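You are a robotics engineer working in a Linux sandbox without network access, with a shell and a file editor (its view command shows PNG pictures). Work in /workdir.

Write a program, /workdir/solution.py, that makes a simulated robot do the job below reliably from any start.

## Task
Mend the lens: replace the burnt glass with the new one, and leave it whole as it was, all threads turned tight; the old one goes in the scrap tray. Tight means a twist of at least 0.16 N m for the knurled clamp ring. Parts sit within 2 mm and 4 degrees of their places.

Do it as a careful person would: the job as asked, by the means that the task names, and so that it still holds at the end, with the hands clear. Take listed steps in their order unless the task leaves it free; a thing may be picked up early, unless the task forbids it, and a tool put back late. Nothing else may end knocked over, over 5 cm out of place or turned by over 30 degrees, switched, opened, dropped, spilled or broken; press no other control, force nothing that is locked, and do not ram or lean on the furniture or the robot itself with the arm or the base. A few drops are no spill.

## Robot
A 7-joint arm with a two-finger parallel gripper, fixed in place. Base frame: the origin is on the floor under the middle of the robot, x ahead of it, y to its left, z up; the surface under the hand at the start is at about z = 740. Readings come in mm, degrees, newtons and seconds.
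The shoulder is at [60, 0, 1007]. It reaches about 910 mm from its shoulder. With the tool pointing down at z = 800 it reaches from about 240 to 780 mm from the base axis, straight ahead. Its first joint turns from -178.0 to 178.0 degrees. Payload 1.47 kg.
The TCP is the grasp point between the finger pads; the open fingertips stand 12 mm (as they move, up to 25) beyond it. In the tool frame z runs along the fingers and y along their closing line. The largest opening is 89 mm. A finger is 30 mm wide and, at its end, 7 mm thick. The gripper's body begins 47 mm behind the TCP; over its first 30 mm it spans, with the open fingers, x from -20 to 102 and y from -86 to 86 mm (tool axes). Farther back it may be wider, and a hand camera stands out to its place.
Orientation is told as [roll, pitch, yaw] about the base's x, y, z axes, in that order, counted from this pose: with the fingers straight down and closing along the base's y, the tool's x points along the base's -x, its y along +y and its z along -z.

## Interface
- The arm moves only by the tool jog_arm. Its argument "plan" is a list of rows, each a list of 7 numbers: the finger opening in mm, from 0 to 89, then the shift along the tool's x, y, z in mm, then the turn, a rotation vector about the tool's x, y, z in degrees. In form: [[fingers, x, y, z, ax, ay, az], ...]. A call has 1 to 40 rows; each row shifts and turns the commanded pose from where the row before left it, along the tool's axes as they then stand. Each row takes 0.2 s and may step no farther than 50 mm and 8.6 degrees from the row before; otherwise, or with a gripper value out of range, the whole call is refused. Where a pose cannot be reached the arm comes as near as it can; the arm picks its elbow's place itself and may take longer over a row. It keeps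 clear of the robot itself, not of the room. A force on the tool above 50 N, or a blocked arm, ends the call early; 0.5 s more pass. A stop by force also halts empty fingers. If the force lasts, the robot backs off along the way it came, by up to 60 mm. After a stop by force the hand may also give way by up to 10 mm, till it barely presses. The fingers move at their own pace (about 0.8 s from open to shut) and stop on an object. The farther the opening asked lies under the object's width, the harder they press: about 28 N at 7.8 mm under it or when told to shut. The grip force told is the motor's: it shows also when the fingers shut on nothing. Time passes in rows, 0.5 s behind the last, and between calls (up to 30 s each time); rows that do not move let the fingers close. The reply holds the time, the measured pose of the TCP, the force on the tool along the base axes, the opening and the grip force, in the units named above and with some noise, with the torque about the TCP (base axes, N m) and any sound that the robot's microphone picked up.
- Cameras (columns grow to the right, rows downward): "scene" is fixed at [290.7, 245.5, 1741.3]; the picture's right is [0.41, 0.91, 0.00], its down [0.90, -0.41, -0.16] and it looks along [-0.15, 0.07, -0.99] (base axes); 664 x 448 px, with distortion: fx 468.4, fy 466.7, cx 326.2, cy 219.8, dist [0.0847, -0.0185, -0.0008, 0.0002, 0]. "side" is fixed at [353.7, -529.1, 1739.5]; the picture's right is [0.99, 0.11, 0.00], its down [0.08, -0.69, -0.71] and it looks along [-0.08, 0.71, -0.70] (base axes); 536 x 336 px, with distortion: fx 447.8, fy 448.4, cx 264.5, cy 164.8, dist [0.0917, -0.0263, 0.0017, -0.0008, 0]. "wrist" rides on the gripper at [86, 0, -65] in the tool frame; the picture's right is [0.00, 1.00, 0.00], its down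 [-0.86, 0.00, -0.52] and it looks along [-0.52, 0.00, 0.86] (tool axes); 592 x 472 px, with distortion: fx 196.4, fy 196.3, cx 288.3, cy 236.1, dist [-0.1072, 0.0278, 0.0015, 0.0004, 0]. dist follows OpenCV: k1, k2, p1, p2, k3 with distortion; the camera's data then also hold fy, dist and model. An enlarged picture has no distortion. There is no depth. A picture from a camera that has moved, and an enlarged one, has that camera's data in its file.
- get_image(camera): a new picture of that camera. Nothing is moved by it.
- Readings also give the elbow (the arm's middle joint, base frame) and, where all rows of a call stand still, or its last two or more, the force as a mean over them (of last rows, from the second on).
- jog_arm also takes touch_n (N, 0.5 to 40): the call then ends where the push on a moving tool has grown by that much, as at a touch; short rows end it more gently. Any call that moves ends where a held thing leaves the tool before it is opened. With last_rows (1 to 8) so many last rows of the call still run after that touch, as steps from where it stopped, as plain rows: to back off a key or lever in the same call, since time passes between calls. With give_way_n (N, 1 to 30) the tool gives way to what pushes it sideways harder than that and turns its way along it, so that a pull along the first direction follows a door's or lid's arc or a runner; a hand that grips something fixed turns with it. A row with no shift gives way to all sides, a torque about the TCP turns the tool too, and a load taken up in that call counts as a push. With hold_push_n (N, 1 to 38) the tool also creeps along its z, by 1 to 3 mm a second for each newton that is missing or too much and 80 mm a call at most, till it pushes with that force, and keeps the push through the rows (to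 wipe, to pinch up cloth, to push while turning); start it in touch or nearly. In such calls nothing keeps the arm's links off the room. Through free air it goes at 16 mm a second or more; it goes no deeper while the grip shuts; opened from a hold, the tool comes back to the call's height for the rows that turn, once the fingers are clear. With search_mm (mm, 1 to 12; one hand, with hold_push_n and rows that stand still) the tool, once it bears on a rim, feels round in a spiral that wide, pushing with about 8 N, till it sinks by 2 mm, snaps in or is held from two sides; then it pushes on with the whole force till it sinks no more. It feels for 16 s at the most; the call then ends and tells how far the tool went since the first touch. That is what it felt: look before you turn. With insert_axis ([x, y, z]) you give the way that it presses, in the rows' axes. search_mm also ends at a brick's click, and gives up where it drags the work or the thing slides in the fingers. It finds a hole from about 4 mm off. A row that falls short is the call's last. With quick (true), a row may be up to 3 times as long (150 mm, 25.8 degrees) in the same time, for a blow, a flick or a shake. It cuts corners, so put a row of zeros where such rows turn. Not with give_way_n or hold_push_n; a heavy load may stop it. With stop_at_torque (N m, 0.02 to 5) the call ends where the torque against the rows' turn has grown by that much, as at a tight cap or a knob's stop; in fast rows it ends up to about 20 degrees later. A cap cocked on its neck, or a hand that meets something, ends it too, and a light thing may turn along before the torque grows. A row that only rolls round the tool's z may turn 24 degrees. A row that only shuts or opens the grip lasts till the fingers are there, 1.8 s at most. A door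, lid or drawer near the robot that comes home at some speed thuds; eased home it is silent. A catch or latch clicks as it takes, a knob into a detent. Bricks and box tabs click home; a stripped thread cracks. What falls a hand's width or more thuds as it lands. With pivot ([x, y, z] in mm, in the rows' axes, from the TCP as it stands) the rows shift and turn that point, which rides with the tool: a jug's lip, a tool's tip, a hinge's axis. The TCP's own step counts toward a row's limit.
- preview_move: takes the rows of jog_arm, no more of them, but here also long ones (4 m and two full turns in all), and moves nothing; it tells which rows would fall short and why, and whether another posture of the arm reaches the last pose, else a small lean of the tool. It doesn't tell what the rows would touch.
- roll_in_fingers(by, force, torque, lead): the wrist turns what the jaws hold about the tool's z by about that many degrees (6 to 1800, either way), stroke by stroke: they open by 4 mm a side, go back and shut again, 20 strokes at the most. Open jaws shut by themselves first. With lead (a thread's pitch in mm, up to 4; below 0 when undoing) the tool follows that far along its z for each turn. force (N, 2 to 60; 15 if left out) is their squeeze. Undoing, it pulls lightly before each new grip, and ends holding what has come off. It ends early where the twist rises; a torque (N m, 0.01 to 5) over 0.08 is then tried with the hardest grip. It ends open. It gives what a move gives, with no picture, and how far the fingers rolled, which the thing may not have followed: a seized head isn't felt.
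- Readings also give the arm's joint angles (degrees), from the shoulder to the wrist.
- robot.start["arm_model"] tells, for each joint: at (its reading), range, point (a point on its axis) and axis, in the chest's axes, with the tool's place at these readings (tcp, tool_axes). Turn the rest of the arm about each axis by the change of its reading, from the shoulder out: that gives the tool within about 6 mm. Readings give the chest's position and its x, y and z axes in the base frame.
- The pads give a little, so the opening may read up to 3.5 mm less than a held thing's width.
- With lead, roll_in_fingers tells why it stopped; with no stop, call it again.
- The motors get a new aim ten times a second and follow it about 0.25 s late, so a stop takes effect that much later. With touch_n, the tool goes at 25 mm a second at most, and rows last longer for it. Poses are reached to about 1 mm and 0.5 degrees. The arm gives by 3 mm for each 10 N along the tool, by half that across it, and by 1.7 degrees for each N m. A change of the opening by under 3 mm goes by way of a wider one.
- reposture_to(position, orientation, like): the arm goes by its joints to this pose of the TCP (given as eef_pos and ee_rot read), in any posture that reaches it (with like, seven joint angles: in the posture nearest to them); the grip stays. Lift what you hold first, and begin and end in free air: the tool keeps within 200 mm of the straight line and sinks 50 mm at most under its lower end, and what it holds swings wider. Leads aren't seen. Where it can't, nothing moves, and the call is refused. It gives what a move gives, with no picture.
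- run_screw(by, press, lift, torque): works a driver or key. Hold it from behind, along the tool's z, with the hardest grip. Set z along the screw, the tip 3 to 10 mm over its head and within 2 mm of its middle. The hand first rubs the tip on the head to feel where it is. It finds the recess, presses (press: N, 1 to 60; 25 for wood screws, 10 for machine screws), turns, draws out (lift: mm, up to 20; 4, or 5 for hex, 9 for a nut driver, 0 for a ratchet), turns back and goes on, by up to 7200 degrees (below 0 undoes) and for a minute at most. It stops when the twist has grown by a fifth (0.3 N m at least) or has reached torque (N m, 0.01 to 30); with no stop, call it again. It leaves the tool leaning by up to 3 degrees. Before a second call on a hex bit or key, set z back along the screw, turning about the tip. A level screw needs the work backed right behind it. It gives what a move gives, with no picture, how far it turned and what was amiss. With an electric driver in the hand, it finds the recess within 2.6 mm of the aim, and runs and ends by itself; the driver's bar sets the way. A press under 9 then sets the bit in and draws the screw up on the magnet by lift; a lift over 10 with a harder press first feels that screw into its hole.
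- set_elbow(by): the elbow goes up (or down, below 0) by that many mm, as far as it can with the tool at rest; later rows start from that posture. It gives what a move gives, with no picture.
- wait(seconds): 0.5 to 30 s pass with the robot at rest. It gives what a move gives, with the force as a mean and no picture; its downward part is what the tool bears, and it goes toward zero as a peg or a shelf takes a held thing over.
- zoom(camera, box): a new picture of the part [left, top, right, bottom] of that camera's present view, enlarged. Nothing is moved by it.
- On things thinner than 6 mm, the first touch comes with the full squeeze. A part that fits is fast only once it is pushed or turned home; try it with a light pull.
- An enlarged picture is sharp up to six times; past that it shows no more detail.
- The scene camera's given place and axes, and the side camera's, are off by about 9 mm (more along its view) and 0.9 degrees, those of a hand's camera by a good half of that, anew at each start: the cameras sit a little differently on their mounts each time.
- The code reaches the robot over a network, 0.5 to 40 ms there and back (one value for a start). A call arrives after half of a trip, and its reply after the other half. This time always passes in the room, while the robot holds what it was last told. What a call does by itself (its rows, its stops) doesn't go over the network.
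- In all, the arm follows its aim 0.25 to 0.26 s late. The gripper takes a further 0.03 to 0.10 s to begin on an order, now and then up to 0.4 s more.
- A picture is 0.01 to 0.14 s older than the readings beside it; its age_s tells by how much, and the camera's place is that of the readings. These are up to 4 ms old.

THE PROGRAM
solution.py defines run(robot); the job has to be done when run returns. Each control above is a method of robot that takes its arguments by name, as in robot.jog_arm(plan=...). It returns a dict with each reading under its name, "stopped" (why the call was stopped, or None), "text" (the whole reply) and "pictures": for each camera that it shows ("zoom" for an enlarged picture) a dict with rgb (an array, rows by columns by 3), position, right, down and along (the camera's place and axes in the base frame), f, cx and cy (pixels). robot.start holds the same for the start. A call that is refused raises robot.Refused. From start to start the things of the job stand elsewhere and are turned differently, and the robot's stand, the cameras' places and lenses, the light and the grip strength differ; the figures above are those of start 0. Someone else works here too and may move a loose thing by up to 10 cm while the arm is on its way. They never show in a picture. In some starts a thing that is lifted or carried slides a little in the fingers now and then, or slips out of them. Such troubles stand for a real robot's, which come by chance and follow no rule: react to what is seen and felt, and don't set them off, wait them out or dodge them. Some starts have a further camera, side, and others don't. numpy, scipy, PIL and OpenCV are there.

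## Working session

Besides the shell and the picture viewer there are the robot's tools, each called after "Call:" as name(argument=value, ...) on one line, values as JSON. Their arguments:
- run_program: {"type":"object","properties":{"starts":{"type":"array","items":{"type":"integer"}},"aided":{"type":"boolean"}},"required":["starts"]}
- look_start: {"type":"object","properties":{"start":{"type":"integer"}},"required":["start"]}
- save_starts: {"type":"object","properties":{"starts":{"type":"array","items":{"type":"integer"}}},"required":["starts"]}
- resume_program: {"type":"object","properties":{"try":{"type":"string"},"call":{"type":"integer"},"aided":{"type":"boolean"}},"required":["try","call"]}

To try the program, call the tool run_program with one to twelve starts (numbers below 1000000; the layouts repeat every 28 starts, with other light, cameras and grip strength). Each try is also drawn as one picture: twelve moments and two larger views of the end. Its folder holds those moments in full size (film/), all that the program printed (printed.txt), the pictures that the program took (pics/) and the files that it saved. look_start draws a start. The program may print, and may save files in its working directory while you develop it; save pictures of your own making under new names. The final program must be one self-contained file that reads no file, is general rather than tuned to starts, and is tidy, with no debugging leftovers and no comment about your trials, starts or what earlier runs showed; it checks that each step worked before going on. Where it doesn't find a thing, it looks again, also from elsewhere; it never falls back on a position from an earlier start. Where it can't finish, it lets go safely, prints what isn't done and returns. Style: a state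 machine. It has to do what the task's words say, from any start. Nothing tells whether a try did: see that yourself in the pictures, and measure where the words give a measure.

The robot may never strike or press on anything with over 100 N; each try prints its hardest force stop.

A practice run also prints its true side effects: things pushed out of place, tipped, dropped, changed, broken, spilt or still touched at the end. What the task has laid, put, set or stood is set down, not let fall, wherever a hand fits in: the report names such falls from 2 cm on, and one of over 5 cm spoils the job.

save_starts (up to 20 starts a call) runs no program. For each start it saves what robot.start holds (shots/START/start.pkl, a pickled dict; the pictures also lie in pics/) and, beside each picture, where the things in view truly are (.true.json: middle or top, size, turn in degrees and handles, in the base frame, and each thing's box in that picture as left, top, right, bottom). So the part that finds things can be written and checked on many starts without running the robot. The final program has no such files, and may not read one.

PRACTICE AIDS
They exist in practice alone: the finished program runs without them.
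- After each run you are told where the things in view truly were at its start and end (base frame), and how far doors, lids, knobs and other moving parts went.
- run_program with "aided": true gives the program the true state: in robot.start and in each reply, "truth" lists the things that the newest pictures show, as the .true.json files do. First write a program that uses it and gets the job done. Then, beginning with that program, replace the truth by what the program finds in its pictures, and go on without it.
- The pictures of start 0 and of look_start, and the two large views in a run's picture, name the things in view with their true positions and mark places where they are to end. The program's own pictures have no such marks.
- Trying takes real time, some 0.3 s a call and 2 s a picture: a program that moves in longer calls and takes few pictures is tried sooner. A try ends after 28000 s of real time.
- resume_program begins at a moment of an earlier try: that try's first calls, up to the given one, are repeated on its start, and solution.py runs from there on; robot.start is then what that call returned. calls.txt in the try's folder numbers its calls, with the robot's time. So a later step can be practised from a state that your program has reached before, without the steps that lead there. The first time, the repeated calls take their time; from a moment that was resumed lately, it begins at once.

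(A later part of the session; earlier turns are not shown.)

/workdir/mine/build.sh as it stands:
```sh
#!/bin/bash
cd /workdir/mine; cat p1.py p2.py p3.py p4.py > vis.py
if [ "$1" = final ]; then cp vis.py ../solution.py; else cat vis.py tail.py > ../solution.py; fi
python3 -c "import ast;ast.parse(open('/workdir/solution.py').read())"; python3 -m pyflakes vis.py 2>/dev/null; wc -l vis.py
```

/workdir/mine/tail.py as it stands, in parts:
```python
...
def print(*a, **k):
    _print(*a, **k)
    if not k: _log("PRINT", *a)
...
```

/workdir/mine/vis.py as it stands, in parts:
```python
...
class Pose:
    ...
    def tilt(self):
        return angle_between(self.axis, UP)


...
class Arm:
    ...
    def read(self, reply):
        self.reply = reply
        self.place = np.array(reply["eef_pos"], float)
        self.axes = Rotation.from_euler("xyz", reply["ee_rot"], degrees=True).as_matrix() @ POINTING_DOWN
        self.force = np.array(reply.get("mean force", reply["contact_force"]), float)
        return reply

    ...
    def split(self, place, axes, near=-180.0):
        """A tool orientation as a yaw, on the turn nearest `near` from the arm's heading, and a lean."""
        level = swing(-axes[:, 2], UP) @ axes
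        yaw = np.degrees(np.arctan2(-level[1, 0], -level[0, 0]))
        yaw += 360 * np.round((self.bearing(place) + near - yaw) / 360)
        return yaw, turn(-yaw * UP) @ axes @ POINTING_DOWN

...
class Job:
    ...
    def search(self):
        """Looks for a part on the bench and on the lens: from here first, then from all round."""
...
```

Call:
run_program(starts=[148,149,150], aided=true)

```text
start 148: the program ran to its end; ended at 570 s after 298 calls; force stops 0; side effects: none; picture: runs/030_start148/film.png
truly, at the start (base frame, mm): new glass middle [102.0, 514.0, 747.0], turned -47.0 degrees; green thrust ring middle [364.0, 407.0, 824.0], turned -45.0 degrees; knurled clamp ring middle [364.0, 407.0, 819.0], turned -45.0 degrees; burnt glass middle [364.0, 407.0, 814.0], turned -45.0 degrees; lens scrap top [495.0, 185.0, 744.0], turned -52.0 degrees; scrap tray middle [495.0, 185.0, 752.0], turned -52.0 degrees; lens leaflet middle [515.0, 504.0, 873.0], turned -43.0 degrees
truly, at the end (base frame, mm): new glass middle [364.0, 406.0, 814.0], turned -46.0 degrees; green thrust ring middle [364.0, 406.0, 824.0], turned -45.0 degrees; knurled clamp ring middle [364.0, 407.0, 819.0], turned -109.0 degrees; burnt glass middle [494.0, 184.0, 751.0], turned -165.0 degrees; lens scrap top [495.0, 185.0, 744.0], turned -52.0 degrees; scrap tray middle [495.0, 185.0, 752.0], turned -52.0 degrees; lens leaflet middle [515.0, 504.0, 873.0], turned -43.0 degrees; rubber pad middle [230.0, 513.0, 744.0], turned -45.0 degrees
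The clamp ring is set aside.
The thrust ring is set aside.
The burnt glass is laid in the scrap tray.
The new glass is set aside.
The new glass is fitted to the lens.
The thrust ring is set aside.
The thrust ring is fitted to the lens.
The clamp ring is fitted to the lens.
The lens is mended.

start 149: the program ran to its end; ended at 538 s after 278 calls; force stops 0; side effects: none; picture: runs/030_start149/film.png
truly, at the start (base frame, mm): new glass middle [153.0, 550.0, 752.0], turned -37.0 degrees; green thrust ring middle [293.0, 477.0, 824.0], turned -45.0 degrees; knurled clamp ring middle [293.0, 477.0, 819.0], turned -45.0 degrees; burnt glass middle [293.0, 477.0, 814.0], turned -45.0 degrees; lens scrap top [523.0, 289.0, 744.0], turned -29.0 degrees; scrap tray middle [523.0, 289.0, 752.0], turned -29.0 degrees; lens leaflet middle [397.0, 636.0, 873.0], turned -42.0 degrees
truly, at the end (base frame, mm): new glass middle [293.0, 477.0, 814.0], turned -37.0 degrees; green thrust ring middle [294.0, 477.0, 824.0], turned -43.0 degrees; knurled clamp ring middle [293.0, 477.0, 819.0], turned -121.0 degrees; burnt glass middle [521.0, 288.0, 751.0], turned -149.0 degrees; lens scrap top [523.0, 289.0, 744.0], turned -29.0 degrees; scrap tray middle [523.0, 289.0, 752.0], turned -29.0 degrees; lens leaflet middle [397.0, 636.0, 873.0], turned -42.0 degrees
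The clamp ring is set aside.
The thrust ring is set aside.
The burnt glass is laid in the scrap tray.
The new glass is fitted to the lens.
The thrust ring is set aside.
The new glass is fitted to the lens.
The thrust ring is set aside.
The thrust ring is fitted to the lens.
The clamp ring is fitted to the lens.
The lens is mended.

start 150: the program ran to its end; ended at 589 s after 297 calls; force stops 0; side effects: none; picture: runs/030_start150/film.png
truly, at the start (base frame, mm): new glass middle [200.0, 471.0, 747.0], turned 78.0 degrees; green thrust ring middle [293.0, 548.0, 824.0], turned -45.0 degrees; knurled clamp ring middle [293.0, 548.0, 819.0], turned -45.0 degrees; burnt glass middle [293.0, 548.0, 814.0], turned -45.0 degrees; lens scrap top [425.0, 329.0, 744.0], turned -58.0 degrees; scrap tray middle [425.0, 329.0, 752.0], turned -58.0 degrees
truly, at the end (base frame, mm): new glass middle [293.0, 548.0, 814.0], turned 78.0 degrees; green thrust ring middle [293.0, 548.0, 824.0], turned -46.0 degrees; knurled clamp ring middle [293.0, 548.0, 819.0], turned -107.0 degrees; burnt glass middle [423.0, 329.0, 751.0], turned 165.0 degrees; lens scrap top [425.0, 329.0, 744.0], turned -58.0 degrees; scrap tray middle [425.0, 329.0, 752.0], turned -58.0 degrees; lens leaflet middle [416.0, 681.0, 873.0], turned -49.0 degrees
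The clamp ring is set aside.
The thrust ring is set aside.
The burnt glass is laid in the scrap tray.
The new glass is set aside.
The new glass is fitted to the lens.
The thrust ring is set aside.
The thrust ring is fitted to the lens.
The clamp ring is fitted to the lens.
The lens is mended.
```

```bash
cd /workdir; for s in 148 149 150; do echo == $s; grep -A32 "INJECT deep" runs/030_start$s/log.txt | grep -E "INJECT|STATE|TRUTH|HOLD|PRINT|stopped" | cut -c1-210 | head -34; done
```

```text
== 148
    INJECT deep new glass -5.3
      TRUTH red plug [-305.0, 603.0, 747.0] -> [-260.0, 558.0, 747.0] tilt 90 yaw 135.0
      TRUTH red plug [-260.0, 558.0, 747.0] -> [-305.0, 603.0, 747.0] tilt 90 yaw 135.0
      TRUTH red plug [-305.0, 603.0, 747.0] -> [-260.0, 558.0, 747.0] tilt 90 yaw 135.0
      TRUTH red plug [-260.0, 558.0, 747.0] -> [-305.0, 603.0, 747.0] tilt 90 yaw 135.0
      TRUTH red plug [-305.0, 603.0, 747.0] -> [-260.0, 558.0, 747.0] tilt 90 yaw 135.0
      TRUTH red plug [-260.0, 558.0, 747.0] -> [-305.0, 603.0, 747.0] tilt 90 yaw 135.0
      TRUTH red plug [-305.0, 603.0, 747.0] -> [-260.0, 558.0, 747.0] tilt 90 yaw 135.0
      TRUTH red plug [-260.0, 558.0, 747.0] -> [-305.0, 603.0, 747.0] tilt 90 yaw 135.0
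      TRUTH red plug [-305.0, 603.0, 747.0] -> [-260.0, 558.0, 747.0] tilt 90 yaw 135.0
      TRUTH red plug [-260.0, 558.0, 747.0] -> [-305.0, 603.0, 747.0] tilt 90 yaw 135.0
      TRUTH new glass [102.0, 514.0, 748.0] -> [101.0, 514.0, 756.0] tilt 0 yaw -47.0
      TRUTH red plug [-305.0, 603.0, 747.0] -> [-260.0, 558.0, 747.0] tilt 90 yaw 135.0
      TRUTH red plug [-260.0, 558.0, 747.0] -> [-305.0, 603.0, 747.0] tilt 90 yaw 135.0
STATE carry new glass LENS cpu 27
      TRUTH new glass [101.0, 514.0, 756.0] -> [363.0, 406.0, 841.0] tilt 0 yaw -47.0
    HOLD [-0.57 -0.1  10.45] [ 0.012 -0.005 -1.   ] target None
STATE carry new glass ASIDE cpu 28
      TRUTH new glass [363.0, 406.0, 840.0] -> [204.0, 397.0, 791.0] tilt 1 yaw -47.0
    INJECT deep thrust ring -5.8
      TRUTH green thrust ring [434.0, 296.0, 748.0] -> [434.0, 295.0, 756.0] tilt 0 yaw -45.0
STATE carry thrust ring LENS cpu 37
      TRUTH green thrust ring [434.0, 295.0, 756.0] -> [363.0, 405.0, 849.0] tilt 0 yaw -45.0
    HOLD [-0.7  -0.02 10.67] [ 0.015  0.007 -1.   ] target None
STATE carry thrust ring ASIDE cpu 38
      TRUTH green thrust ring [363.0, 405.0, 849.0] -> [455.0, 317.0, 790.0] tilt 0 yaw -45.0
    HOLD [-0.6  -0.02 10.58] [ 0.013  0.005 -1.   ] target [454.1 316.5 758.9]
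STATE set_down thrust ring ASIDE cpu 45
      TRUTH green thrust ring [454.0, 316.0, 789.0] -> [455.0, 318.0, 757.0] tilt 1 yaw -45.0
  180 jog_ {'touch_n': 3.0, 'rows': 19, 'g': 0.0, 'd': [-0.4, -0.1, 18.0, 0.0, 0.0, 0.0]} t361.4 p[455.2, 317.9, 765.6] r[0.3, 1.1, -117.3] F[-0.9, 0.9, 0.4] Mz0.02 w45.6 g27.5 j7 -57.7 stopped in row 13: the f
      TRUTH green thrust ring [455.0, 318.0, 757.0] -> [455.0, 317.0, 748.0] tilt 1 yaw -45.0
== 149
    INJECT deep thrust ring -5.8
      TRUTH green thrust ring [261.0, 343.0, 748.0] -> [261.0, 343.0, 755.0] tilt 0 yaw -39.0
STATE carry thrust ring LENS cpu 35
      TRUTH green thrust ring [261.0, 343.0, 755.0] -> [294.0, 477.0, 854.0] tilt 0 yaw -43.0
    HOLD [-0.04 -0.13  5.05] [ 0.007 -0.    -1.   ] target None
STATE carry thrust ring ASIDE cpu 35
      TRUTH green thrust ring [294.0, 477.0, 854.0] -> [144.0, 467.0, 795.0] tilt 1 yaw -43.0
    HOLD [-0.35 -0.13  5.28] [ 0.008  0.003 -1.   ] target [143.4 467.2 764. ]
STATE set_down thrust ring ASIDE cpu 45
      TRUTH green thrust ring [143.0, 468.0, 795.0] -> [143.0, 467.0, 761.0] tilt 0 yaw -43.0
  164 jog_ {'touch_n': 3.0, 'rows': 19, 'g': 0.0, 'd': [-0.1, -0.0, 18.0, 0.0, 0.0, 0.0]} t339.0 p[142.3, 467.5, 763.9] r[0.1, 0.3, -77.1] F[-0.2, -1.3, 0.5] Mz-0.03 w44.9 g26.7 j7 -10.9 stopped in row 14: the 
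      TRUTH green thrust ring [143.0, 467.0, 761.0] -> [142.0, 468.0, 751.0] tilt 0 yaw -43.0
      TRUTH green thrust ring [142.0, 468.0, 751.0] -> [143.0, 469.0, 747.0] tilt 0 yaw -43.0
STATE check thrust ring ASIDE cpu 45
== 150
    INJECT deep new glass -5.3
      TRUTH new glass [200.0, 471.0, 748.0] -> [199.0, 471.0, 756.0] tilt 0 yaw 78.0
STATE carry new glass LENS cpu 25
      TRUTH new glass [199.0, 471.0, 756.0] -> [293.0, 548.0, 839.0] tilt 0 yaw 78.0
    HOLD [-0.51  0.1  10.68] [ 0.01  -0.001 -1.   ] target None
STATE carry new glass ASIDE cpu 26
      TRUTH new glass [293.0, 548.0, 839.0] -> [133.0, 539.0, 791.0] tilt 1 yaw 78.0
    HOLD [-0.54  0.1  10.71] [ 0.011 -0.001 -1.   ] target [133.4 538.  754.7]
STATE set_down new glass ASIDE cpu 29
      TRUTH new glass [134.0, 538.0, 790.0] -> [134.0, 537.0, 754.0] tilt 1 yaw 78.0
  140 jog_ {'touch_n': 3.0, 'rows': 19, 'g': 0.0, 'd': [-0.2, -0.1, 18.0, 0.0, 0.0, 0.0]} t283.2 p[133.5, 537.7, 765.3] r[0.2, 0.5, -102.8] F[-0.1, -0.7, -0.2] Mz0.0 w45.8 g26.8 j7 -11.9 stopped in row 9: the f
      TRUTH new glass [134.0, 537.0, 754.0] -> [133.0, 537.0, 748.0] tilt 1 yaw 78.0
    INJECT deep thrust ring -5.8
      TRUTH green thrust ring [384.0, 456.0, 748.0] -> [385.0, 456.0, 755.0] tilt 0 yaw -45.0
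STATE carry thrust ring LENS cpu 31
      TRUTH green thrust ring [385.0, 456.0, 755.0] -> [292.0, 547.0, 850.0] tilt 0 yaw -45.0
    HOLD [ 0.31  0.16 10.17] [ 0.008 -0.001 -1.   ] target None
STATE carry thrust ring ASIDE cpu 31
      TRUTH green thrust ring [292.0, 547.0, 850.0] -> [383.0, 458.0, 790.0] tilt 0 yaw -45.0
    HOLD [ 0.33  0.09 10.18] [ 0.005  0.    -1.   ] target [383.4 458.  758.7]
STATE set_down thrust ring ASIDE cpu 40
      TRUTH green thrust ring [383.0, 457.0, 790.0] -> [385.0, 458.0, 757.0] tilt 1 yaw -45.0
  182 jog_ {'touch_n': 3.0, 'rows': 19, 'g': 0.0, 'd': [-0.1, -0.1, 18.0, 0.0, 0.0, 0.0]} t366.9 p[383.8, 457.9, 765.2] r[0.3, 0.4, -101.9] F[0.1, 0.7, 0.5] Mz-0.02 w45.3 g26.6 j7 -39.5 stopped in row 13: the f
      TRUTH green thrust ring [385.0, 458.0, 757.0] -> [384.0, 458.0, 748.0] tilt 1 yaw -45.0
STATE check thrust ring ASIDE cpu 40
```

```bash
cd /workdir/mine; ./build.sh; tail -3 ../solution.py | cut -c1-100
```

```text
1548 vis.py
    except Exception:
        _log(_tb.format_exc()); _print(_tb.format_exc())
    _pk.dump(_WIDE, open("wide.pkl", "wb")); _pk.dump(_REC, open("fits.pkl", "wb"))
```

Call:
run_program(starts=[151,152,153,168,169,170,171,172,173,174,175,176], aided=true)

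```text
start 151: the program ran to its end; ended at 497 s after 258 calls; force stops 0; side effects: none; picture: runs/031_start151/film.png
truly, at the start (base frame, mm): new glass middle [152.0, 444.0, 747.0], turned 64.0 degrees; green thrust ring middle [258.0, 513.0, 824.0], turned -45.0 degrees; knurled clamp ring middle [258.0, 513.0, 819.0], turned -45.0 degrees; burnt glass middle [258.0, 513.0, 814.0], turned -45.0 degrees; lens scrap top [404.0, 368.0, 744.0], turned -38.0 degrees; scrap tray middle [404.0, 368.0, 752.0], turned -38.0 degrees
truly, at the end (base frame, mm): new glass middle [259.0, 513.0, 814.0], turned -7.0 degrees; green thrust ring middle [258.0, 512.0, 824.0], turned -45.0 degrees; knurled clamp ring middle [258.0, 513.0, 819.0], turned -80.0 degrees; burnt glass middle [404.0, 369.0, 751.0], turned -165.0 degrees; lens scrap top [404.0, 368.0, 744.0], turned -38.0 degrees; scrap tray middle [404.0, 368.0, 752.0], turned -38.0 degrees; lens leaflet middle [372.0, 660.0, 873.0], turned -43.0 degrees; rubber pad middle [124.0, 619.0, 744.0], turned -45.0 degrees
The clamp ring is set aside.
The thrust ring is set aside.
The burnt glass is laid in the scrap tray.
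The new glass slipped out of the fingers.
The new glass is fitted to the lens.
The thrust ring is fitted to the lens.
The clamp ring is fitted to the lens.
The lens is mended.

start 152: the program ran to its end; ended at 469 s after 233 calls; force stops 0; side effects: none; picture: runs/031_start152/film.png
truly, at the start (base frame, mm): new glass middle [55.0, 641.0, 747.0], turned 72.0 degrees; green thrust ring middle [293.0, 477.0, 824.0], turned -45.0 degrees; knurled clamp ring middle [293.0, 477.0, 819.0], turned -45.0 degrees; burnt glass middle [293.0, 477.0, 814.0], turned -45.0 degrees; lens scrap top [418.0, 340.0, 744.0], turned -35.0 degrees; rubber pad middle [159.0, 583.0, 744.0], turned -45.0 degrees
truly, at the end (base frame, mm): new glass middle [293.0, 477.0, 814.0], turned 72.0 degrees; green thrust ring middle [294.0, 477.0, 824.0], turned -45.0 degrees; knurled clamp ring middle [293.0, 477.0, 819.0], turned -121.0 degrees; burnt glass middle [419.0, 340.0, 751.0], turned -163.0 degrees; lens scrap top [418.0, 340.0, 744.0], turned -35.0 degrees; scrap tray middle [418.0, 340.0, 752.0], turned -35.0 degrees; lens leaflet middle [455.0, 589.0, 873.0], turned -45.0 degrees; rubber pad middle [159.0, 583.0, 744.0], turned -45.0 degrees
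The clamp ring is set aside.
The thrust ring is set aside.
The burnt glass is laid in the scrap tray.
The new glass is fitted to the lens.
The thrust ring is fitted to the lens.
The clamp ring is fitted to the lens.
The lens is mended.

start 153: the program ran to its end; ended at 503 s after 267 calls; force stops 0; side effects: none; picture: runs/031_start153/film.png
truly, at the start (base frame, mm): new glass middle [125.0, 487.0, 753.0], turned -115.0 degrees; green thrust ring middle [258.0, 442.0, 824.0], turned -45.0 degrees; knurled clamp ring middle [258.0, 442.0, 819.0], turned -45.0 degrees; burnt glass middle [258.0, 442.0, 814.0], turned -45.0 degrees; lens scrap top [372.0, 274.0, 744.0], turned -47.0 degrees; scrap tray middle [372.0, 274.0, 752.0], turned -47.0 degrees; lens leaflet middle [347.0, 591.0, 873.0], turned -40.0 degrees
truly, at the end (base frame, mm): new glass middle [258.0, 442.0, 814.0], turned -114.0 degrees; green thrust ring middle [258.0, 442.0, 824.0], turned -44.0 degrees; knurled clamp ring middle [258.0, 442.0, 819.0], turned -103.0 degrees; burnt glass middle [373.0, 276.0, 751.0], turned -179.0 degrees; lens scrap top [372.0, 274.0, 744.0], turned -47.0 degrees; scrap tray middle [372.0, 274.0, 752.0], turned -47.0 degrees; lens leaflet middle [347.0, 591.0, 873.0], turned -40.0 degrees; rubber pad middle [163.0, 524.0, 744.0], turned -37.0 degrees
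The clamp ring is set aside.
The thrust ring is set aside.
The burnt glass is laid in the scrap tray.
The new glass is fitted to the lens.
The thrust ring is fitted to the lens.
The clamp ring is fitted to the lens.
The lens is mended.

start 168: the program ran to its end; ended at 509 s after 262 calls; force stops 0; side effects: none; picture: runs/031_start168/film.png
truly, at the start (base frame, mm): new glass middle [302.0, 377.0, 753.0], turned -122.0 degrees; green thrust ring middle [258.0, 442.0, 824.0], turned -45.0 degrees; knurled clamp ring middle [258.0, 442.0, 819.0], turned -45.0 degrees; burnt glass middle [258.0, 442.0, 814.0], turned -45.0 degrees; lens scrap top [379.0, 178.0, 744.0], turned -26.0 degrees; rubber pad middle [124.0, 548.0, 744.0], turned -45.0 degrees; lens leaflet middle [334.0, 603.0, 873.0], turned -43.0 degrees; scrap tray middle [379.0, 178.0, 752.0], turned -26.0 degrees
truly, at the end (base frame, mm): new glass middle [258.0, 442.0, 814.0], turned -122.0 degrees; green thrust ring middle [258.0, 442.0, 824.0], turned -37.0 degrees; knurled clamp ring middle [258.0, 442.0, 819.0], turned -151.0 degrees; burnt glass middle [378.0, 178.0, 751.0], turned -149.0 degrees; lens scrap top [379.0, 178.0, 744.0], turned -26.0 degrees; scrap tray middle [379.0, 178.0, 752.0], turned -26.0 degrees
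The clamp ring is set aside.
The thrust ring is set aside.
The burnt glass is laid in the scrap tray.
The new glass is fitted to the lens.
The thrust ring is fitted to the lens.
The clamp ring slipped out of the fingers.
The clamp ring is set aside.
The thrust ring is fitted to the lens.
The clamp ring is fitted to the lens.
The lens is mended.

start 169: the program ran to its end; ended at 482 s after 254 calls; force stops 0; side effects: none; picture: runs/031_start169/film.png
truly, at the start (base frame, mm): new glass middle [98.0, 655.0, 752.0], turned 87.0 degrees; green thrust ring middle [223.0, 477.0, 824.0], turned -45.0 degrees; knurled clamp ring middle [223.0, 477.0, 819.0], turned -45.0 degrees; burnt glass middle [223.0, 477.0, 814.0], turned -45.0 degrees; lens scrap top [273.0, 272.0, 744.0], turned -48.0 degrees; rubber pad middle [88.0, 583.0, 744.0], turned -45.0 degrees; scrap tray middle [273.0, 272.0, 752.0], turned -48.0 degrees
truly, at the end (base frame, mm): new glass middle [223.0, 477.0, 814.0], turned 88.0 degrees; green thrust ring middle [222.0, 477.0, 824.0], turned -45.0 degrees; knurled clamp ring middle [223.0, 477.0, 819.0], turned 148.0 degrees; burnt glass middle [273.0, 273.0, 751.0], turned -45.0 degrees; lens scrap top [273.0, 272.0, 744.0], turned -48.0 degrees; scrap tray middle [273.0, 272.0, 752.0], turned -48.0 degrees; lens leaflet middle [353.0, 607.0, 873.0], turned -45.0 degrees; rubber pad middle [88.0, 583.0, 744.0], turned -45.0 degrees
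The clamp ring is set aside.
The thrust ring is set aside.
The burnt glass is laid in the scrap tray.
The new glass is fitted to the lens.
The thrust ring is fitted to the lens.
The clamp ring is fitted to the lens.
The lens is mended.

start 170: the program ran to its end; ended at 467 s after 244 calls; force stops 0; side effects: none; picture: runs/031_start170/film.png
truly, at the start (base frame, mm): new glass middle [259.0, 463.0, 747.0], turned 38.0 degrees; green thrust ring middle [293.0, 548.0, 824.0], turned -45.0 degrees; knurled clamp ring middle [293.0, 548.0, 819.0], turned -45.0 degrees; burnt glass middle [293.0, 548.0, 814.0], turned -45.0 degrees; lens scrap top [375.0, 388.0, 744.0], turned -20.0 degrees; rubber pad middle [159.0, 654.0, 744.0], turned -45.0 degrees; scrap tray middle [375.0, 388.0, 752.0], turned -20.0 degrees
truly, at the end (base frame, mm): new glass middle [293.0, 548.0, 814.0], turned 39.0 degrees; green thrust ring middle [293.0, 548.0, 824.0], turned -45.0 degrees; knurled clamp ring middle [293.0, 548.0, 819.0], turned 153.0 degrees; burnt glass middle [373.0, 388.0, 751.0], turned -150.0 degrees; lens scrap top [375.0, 388.0, 744.0], turned -20.0 degrees; scrap tray middle [375.0, 388.0, 752.0], turned -20.0 degrees; lens leaflet middle [445.0, 651.0, 873.0], turned -46.0 degrees; rubber pad middle [159.0, 654.0, 744.0], turned -45.0 degrees
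The clamp ring is set aside.
The thrust ring is set aside.
The burnt glass is laid in the scrap tray.
The new glass is fitted to the lens.
The thrust ring is fitted to the lens.
The clamp ring is fitted to the lens.
The lens is mended.

start 171: the program ran to its end; ended at 481 s after 252 calls; force stops 0; side effects: none; picture: runs/031_start171/film.png
truly, at the start (base frame, mm): new glass middle [249.0, 527.0, 747.0], turned -143.0 degrees; green thrust ring middle [329.0, 583.0, 824.0], turned -45.0 degrees; knurled clamp ring middle [329.0, 583.0, 819.0], turned -45.0 degrees; burnt glass middle [329.0, 583.0, 814.0], turned -45.0 degrees; lens scrap top [447.0, 411.0, 744.0], turned -74.0 degrees; scrap tray middle [447.0, 411.0, 752.0], turned -74.0 degrees
truly, at the end (base frame, mm): new glass middle [329.0, 584.0, 814.0], turned -143.0 degrees; green thrust ring middle [329.0, 583.0, 824.0], turned -44.0 degrees; knurled clamp ring middle [329.0, 583.0, 819.0], turned 150.0 degrees; burnt glass middle [447.0, 412.0, 751.0], turned -45.0 degrees; lens scrap top [447.0, 411.0, 744.0], turned -74.0 degrees; scrap tray middle [447.0, 411.0, 752.0], turned -74.0 degrees; lens leaflet middle [411.0, 762.0, 873.0], turned -43.0 degrees; rubber pad middle [194.0, 689.0, 744.0], turned -45.0 degrees
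The clamp ring is set aside.
The thrust ring is set aside.
The burnt glass is laid in the scrap tray.
The new glass is fitted to the lens.
The thrust ring is fitted to the lens.
The clamp ring is fitted to the lens.
The lens is mended.

start 172: the program ran to its end; ended at 476 s after 252 calls; force stops 0; side effects: none; picture: runs/031_start172/film.png
truly, at the start (base frame, mm): new glass middle [75.0, 453.0, 747.0], turned -168.0 degrees; green thrust ring middle [258.0, 442.0, 824.0], turned -45.0 degrees; knurled clamp ring middle [258.0, 442.0, 819.0], turned -45.0 degrees; burnt glass middle [258.0, 442.0, 814.0], turned -45.0 degrees; lens scrap top [394.0, 177.0, 744.0], turned -20.0 degrees; lens leaflet middle [387.0, 552.0, 873.0], turned -45.0 degrees; rubber pad middle [124.0, 548.0, 744.0], turned -45.0 degrees; scrap tray middle [394.0, 177.0, 752.0], turned -20.0 degrees
truly, at the end (base frame, mm): new glass middle [258.0, 442.0, 814.0], turned -167.0 degrees; green thrust ring middle [259.0, 441.0, 824.0], turned -45.0 degrees; knurled clamp ring middle [258.0, 442.0, 819.0], turned -108.0 degrees; burnt glass middle [393.0, 178.0, 751.0], turned -149.0 degrees; lens scrap top [394.0, 177.0, 744.0], turned -20.0 degrees; scrap tray middle [394.0, 177.0, 752.0], turned -20.0 degrees; lens leaflet middle [387.0, 552.0, 873.0], turned -45.0 degrees
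The clamp ring is set aside.
The thrust ring is set aside.
The burnt glass is laid in the scrap tray.
The new glass is fitted to the lens.
The thrust ring is fitted to the lens.
The clamp ring is fitted to the lens.
The lens is mended.

start 173: the program ran to its end; ended at 476 s after 250 calls; force stops 0; side effects: none; picture: runs/031_start173/film.png
truly, at the start (base frame, mm): new glass middle [438.0, 401.0, 754.0], turned 142.0 degrees; green thrust ring middle [364.0, 407.0, 824.0], turned -45.0 degrees; knurled clamp ring middle [364.0, 407.0, 819.0], turned -45.0 degrees; burnt glass middle [364.0, 407.0, 814.0], turned -45.0 degrees; lens scrap top [506.0, 201.0, 744.0], turned -59.0 degrees; scrap tray middle [506.0, 201.0, 752.0], turned -59.0 degrees; lens leaflet middle [508.0, 533.0, 873.0], turned -45.0 degrees
truly, at the end (base frame, mm): new glass middle [364.0, 407.0, 814.0], turned 143.0 degrees; green thrust ring middle [365.0, 407.0, 824.0], turned -45.0 degrees; knurled clamp ring middle [364.0, 407.0, 819.0], turned 149.0 degrees; burnt glass middle [507.0, 203.0, 751.0], turned 180.0 degrees; lens scrap top [506.0, 201.0, 744.0], turned -59.0 degrees; scrap tray middle [506.0, 201.0, 752.0], turned -59.0 degrees; lens leaflet middle [508.0, 533.0, 873.0], turned -45.0 degrees; rubber pad middle [230.0, 513.0, 744.0], turned -45.0 degrees
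The clamp ring is set aside.
The thrust ring is set aside.
The burnt glass is laid in the scrap tray.
The new glass is fitted to the lens.
The thrust ring is fitted to the lens.
The clamp ring is fitted to the lens.
The lens is mended.

start 174: the program ran to its end; ended at 480 s after 244 calls; force stops 0; side effects: none; picture: runs/031_start174/film.png
truly, at the start (base frame, mm): new glass middle [509.0, 410.0, 747.0], turned 71.0 degrees; green thrust ring middle [435.0, 548.0, 824.0], turned -45.0 degrees; knurled clamp ring middle [435.0, 548.0, 819.0], turned -45.0 degrees; burnt glass middle [435.0, 548.0, 814.0], turned -45.0 degrees; lens scrap top [671.0, 399.0, 744.0], turned -60.0 degrees; red plug middle [-189.0, 699.0, 747.0], turned 135.0 degrees
truly, at the end (base frame, mm): new glass middle [435.0, 549.0, 814.0], turned 70.0 degrees; green thrust ring middle [435.0, 548.0, 824.0], turned -49.0 degrees; knurled clamp ring middle [435.0, 548.0, 819.0], turned -22.0 degrees; burnt glass middle [659.0, 392.0, 751.0], turned 161.0 degrees; lens scrap top [671.0, 399.0, 744.0], turned -60.0 degrees; scrap tray middle [671.0, 399.0, 752.0], turned -60.0 degrees; lens leaflet middle [531.0, 703.0, 873.0], turned -42.0 degrees
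The clamp ring is set aside.
The thrust ring is set aside.
The burnt glass is laid in the scrap tray.
The new glass is fitted to the lens.
The thrust ring is fitted to the lens.
The clamp ring is fitted to the lens.
The lens is mended.

start 175: the program ran to its end; ended at 483 s after 232 calls; force stops 0; side effects: none; picture: runs/031_start175/film.png
truly, at the start (base frame, mm): new glass middle [166.0, 688.0, 753.0], turned -46.0 degrees; green thrust ring middle [364.0, 619.0, 824.0], turned -45.0 degrees; knurled clamp ring middle [364.0, 619.0, 819.0], turned -45.0 degrees; burnt glass middle [364.0, 619.0, 814.0], turned -45.0 degrees; lens scrap top [593.0, 417.0, 744.0], turned -56.0 degrees; scrap tray middle [593.0, 417.0, 752.0], turned -56.0 degrees
truly, at the end (base frame, mm): new glass middle [364.0, 619.0, 814.0], turned -47.0 degrees; green thrust ring middle [364.0, 619.0, 824.0], turned -45.0 degrees; knurled clamp ring middle [364.0, 619.0, 819.0], turned -16.0 degrees; burnt glass middle [594.0, 419.0, 751.0], turned -179.0 degrees; lens scrap top [593.0, 417.0, 744.0], turned -56.0 degrees; scrap tray middle [593.0, 417.0, 752.0], turned -56.0 degrees; lens leaflet middle [469.0, 751.0, 873.0], turned -46.0 degrees
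The clamp ring is set aside.
The thrust ring is set aside.
The burnt glass is laid in the scrap tray.
The new glass is fitted to the lens.
The thrust ring is fitted to the lens.
The clamp ring is fitted to the lens.
The lens is mended.

start 176: the program ran to its end; ended at 480 s after 249 calls; force stops 0; side effects: none; picture: runs/031_start176/film.png
truly, at the start (base frame, mm): new glass middle [102.0, 514.0, 747.0], turned -47.0 degrees; green thrust ring middle [364.0, 407.0, 824.0], turned -45.0 degrees; knurled clamp ring middle [364.0, 407.0, 819.0], turned -45.0 degrees; burnt glass middle [364.0, 407.0, 814.0], turned -45.0 degrees; lens scrap top [495.0, 185.0, 744.0], turned -52.0 degrees; scrap tray middle [495.0, 185.0, 752.0], turned -52.0 degrees; lens leaflet middle [515.0, 504.0, 873.0], turned -43.0 degrees
truly, at the end (base frame, mm): new glass middle [364.0, 406.0, 814.0], turned -46.0 degrees; green thrust ring middle [364.0, 406.0, 824.0], turned -45.0 degrees; knurled clamp ring middle [364.0, 407.0, 819.0], turned -119.0 degrees; burnt glass middle [494.0, 187.0, 751.0], turned -165.0 degrees; lens scrap top [495.0, 185.0, 744.0], turned -52.0 degrees; scrap tray middle [495.0, 185.0, 752.0], turned -52.0 degrees; lens leaflet middle [515.0, 504.0, 873.0], turned -43.0 degrees; rubber pad middle [230.0, 513.0, 744.0], turned -45.0 degrees
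The clamp ring is set aside.
The thrust ring is set aside.
The burnt glass is laid in the scrap tray.
The new glass is fitted to the lens.
The thrust ring is fitted to the lens.
The clamp ring is fitted to the lens.
The lens is mended.
```

```bash
cd /workdir/mine; cat > chk.py <<'E'
"""dev: final twist, tilts, largest force and states per run"""
import sys,glob,re,numpy as np
for f in sorted(glob.glob(f'/workdir/runs/{sys.argv[1]}_*/log.txt')):
    L=open(f).read().split('\n'); tilt={}; tw=[]; F=0; states=[]
    for l in L:
        m=re.match(r'\s+TRUTH (.*?) \[.* tilt (\S+)',l)
        if m and 'plug' not in m[1]: tilt[m[1].split()[0]]=m[2]
        if ' wait ' in l: tw.append(float(re.search(r'Mz(\S+)',l)[1]))
        m=re.search(r' F\[(.*?)\]',l)
        if m: F=max(F,np.linalg.norm(np.array(m[1].split(','),float)))
        if l.startswith('STATE'): states.append(l.split()[1])
    extra={s:states.count(s)-n for s,n in dict(find_lens=1,calibrate=1,approach=6,grasp=6,carry=6,insert=3,screw_on=1,check=6,search=0).items() if states.count(s)!=n}
    print(f.split('/')[-2],'twist',round(np.mean(tw[-5:]),3) if tw else None,'Fmax',round(F),tilt,extra)
E
python3 chk.py 031; python3 chk.py 028; python3 chk.py 030
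```

```text
031_start151 twist 0.258 Fmax 5 {'knurled': '0', 'green': '1', 'burnt': '0', 'new': '0'} {'approach': 1, 'grasp': 1, 'carry': 1, 'search': 1}
031_start152 twist 0.26 Fmax 7 {'knurled': '0', 'green': '0', 'burnt': '0', 'new': '0'} {}
031_start153 twist 0.252 Fmax 6 {'knurled': '0', 'green': '0', 'burnt': '0', 'new': '0'} {}
031_start168 twist 0.25 Fmax 8 {'knurled': '0', 'green': '0', 'burnt': '0', 'new': '0'} {'approach': 3, 'grasp': 1, 'carry': 1, 'search': 1}
031_start169 twist 0.242 Fmax 6 {'knurled': '0', 'green': '1', 'burnt': '0', 'new': '0'} {}
031_start170 twist 0.268 Fmax 5 {'knurled': '0', 'green': '0', 'burnt': '0', 'new': '0'} {}
031_start171 twist 0.288 Fmax 6 {'knurled': '0', 'green': '0', 'burnt': '0', 'new': '0'} {}
031_start172 twist 0.276 Fmax 8 {'knurled': '0', 'green': '0', 'burnt': '0', 'new': '0'} {}
031_start173 twist 0.244 Fmax 6 {'knurled': '0', 'green': '0', 'burnt': '0', 'new': '0'} {}
031_start174 twist 0.278 Fmax 7 {'knurled': '0', 'green': '0', 'burnt': '0', 'new': '0'} {}
031_start175 twist 0.242 Fmax 8 {'knurled': '0', 'green': '0', 'burnt': '0', 'new': '2'} {}
031_start176 twist 0.252 Fmax 7 {'knurled': '0', 'green': '0', 'burnt': '0', 'new': '0'} {}
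028_start142 twist 0.27 Fmax 5 {'knurled': '0', 'green': '0', 'burnt': '0', 'new': '0'} {}
028_start143 twist 0.258 Fmax 11 {'knurled': '0', 'green': '0', 'burnt': '0', 'new': '1'} {}
028_start144 twist 0.274 Fmax 6 {'knurled': '0', 'green': '0', 'burnt': '0', 'new': '0'} {'approach': 3, 'grasp': 1, 'carry': 1, 'search': 1}
028_start145 twist 0.264 Fmax 7 {'knurled': '0', 'green': '0', 'burnt': '0', 'new': '0'} {'approach': 4, 'grasp': 1, 'carry': 2, 'check': 1, 'search': 1}
028_start146 twist None Fmax 7 {'knurled': '0', 'green': '0', 'burnt': '0', 'new': '1'} {'approach': -1, 'grasp': -1, 'carry': 2, 'insert': -1, 'screw_on': -1, 'check': -2}
028_start147 twist 0.25 Fmax 9 {'knurled': '0', 'green': '0', 'burnt': '0', 'new': '0'} {}
030_start148 twist 0.268 Fmax 9 {'knurled': '0', 'green': '0', 'burnt': '0', 'new': '2'} {'approach': 2, 'grasp': 2, 'carry': 4, 'check': 2}
030_start149 twist 0.256 Fmax 5 {'knurled': '0', 'green': '0', 'burnt': '0', 'new': '0'} {'approach': 4, 'grasp': 1, 'carry': 2, 'check': 1, 'search': 1}
030_start150 twist 0.242 Fmax 10 {'knurled': '0', 'green': '0', 'burnt': '0', 'new': '0'} {'approach': 2, 'grasp': 2, 'carry': 4, 'check': 2}
```

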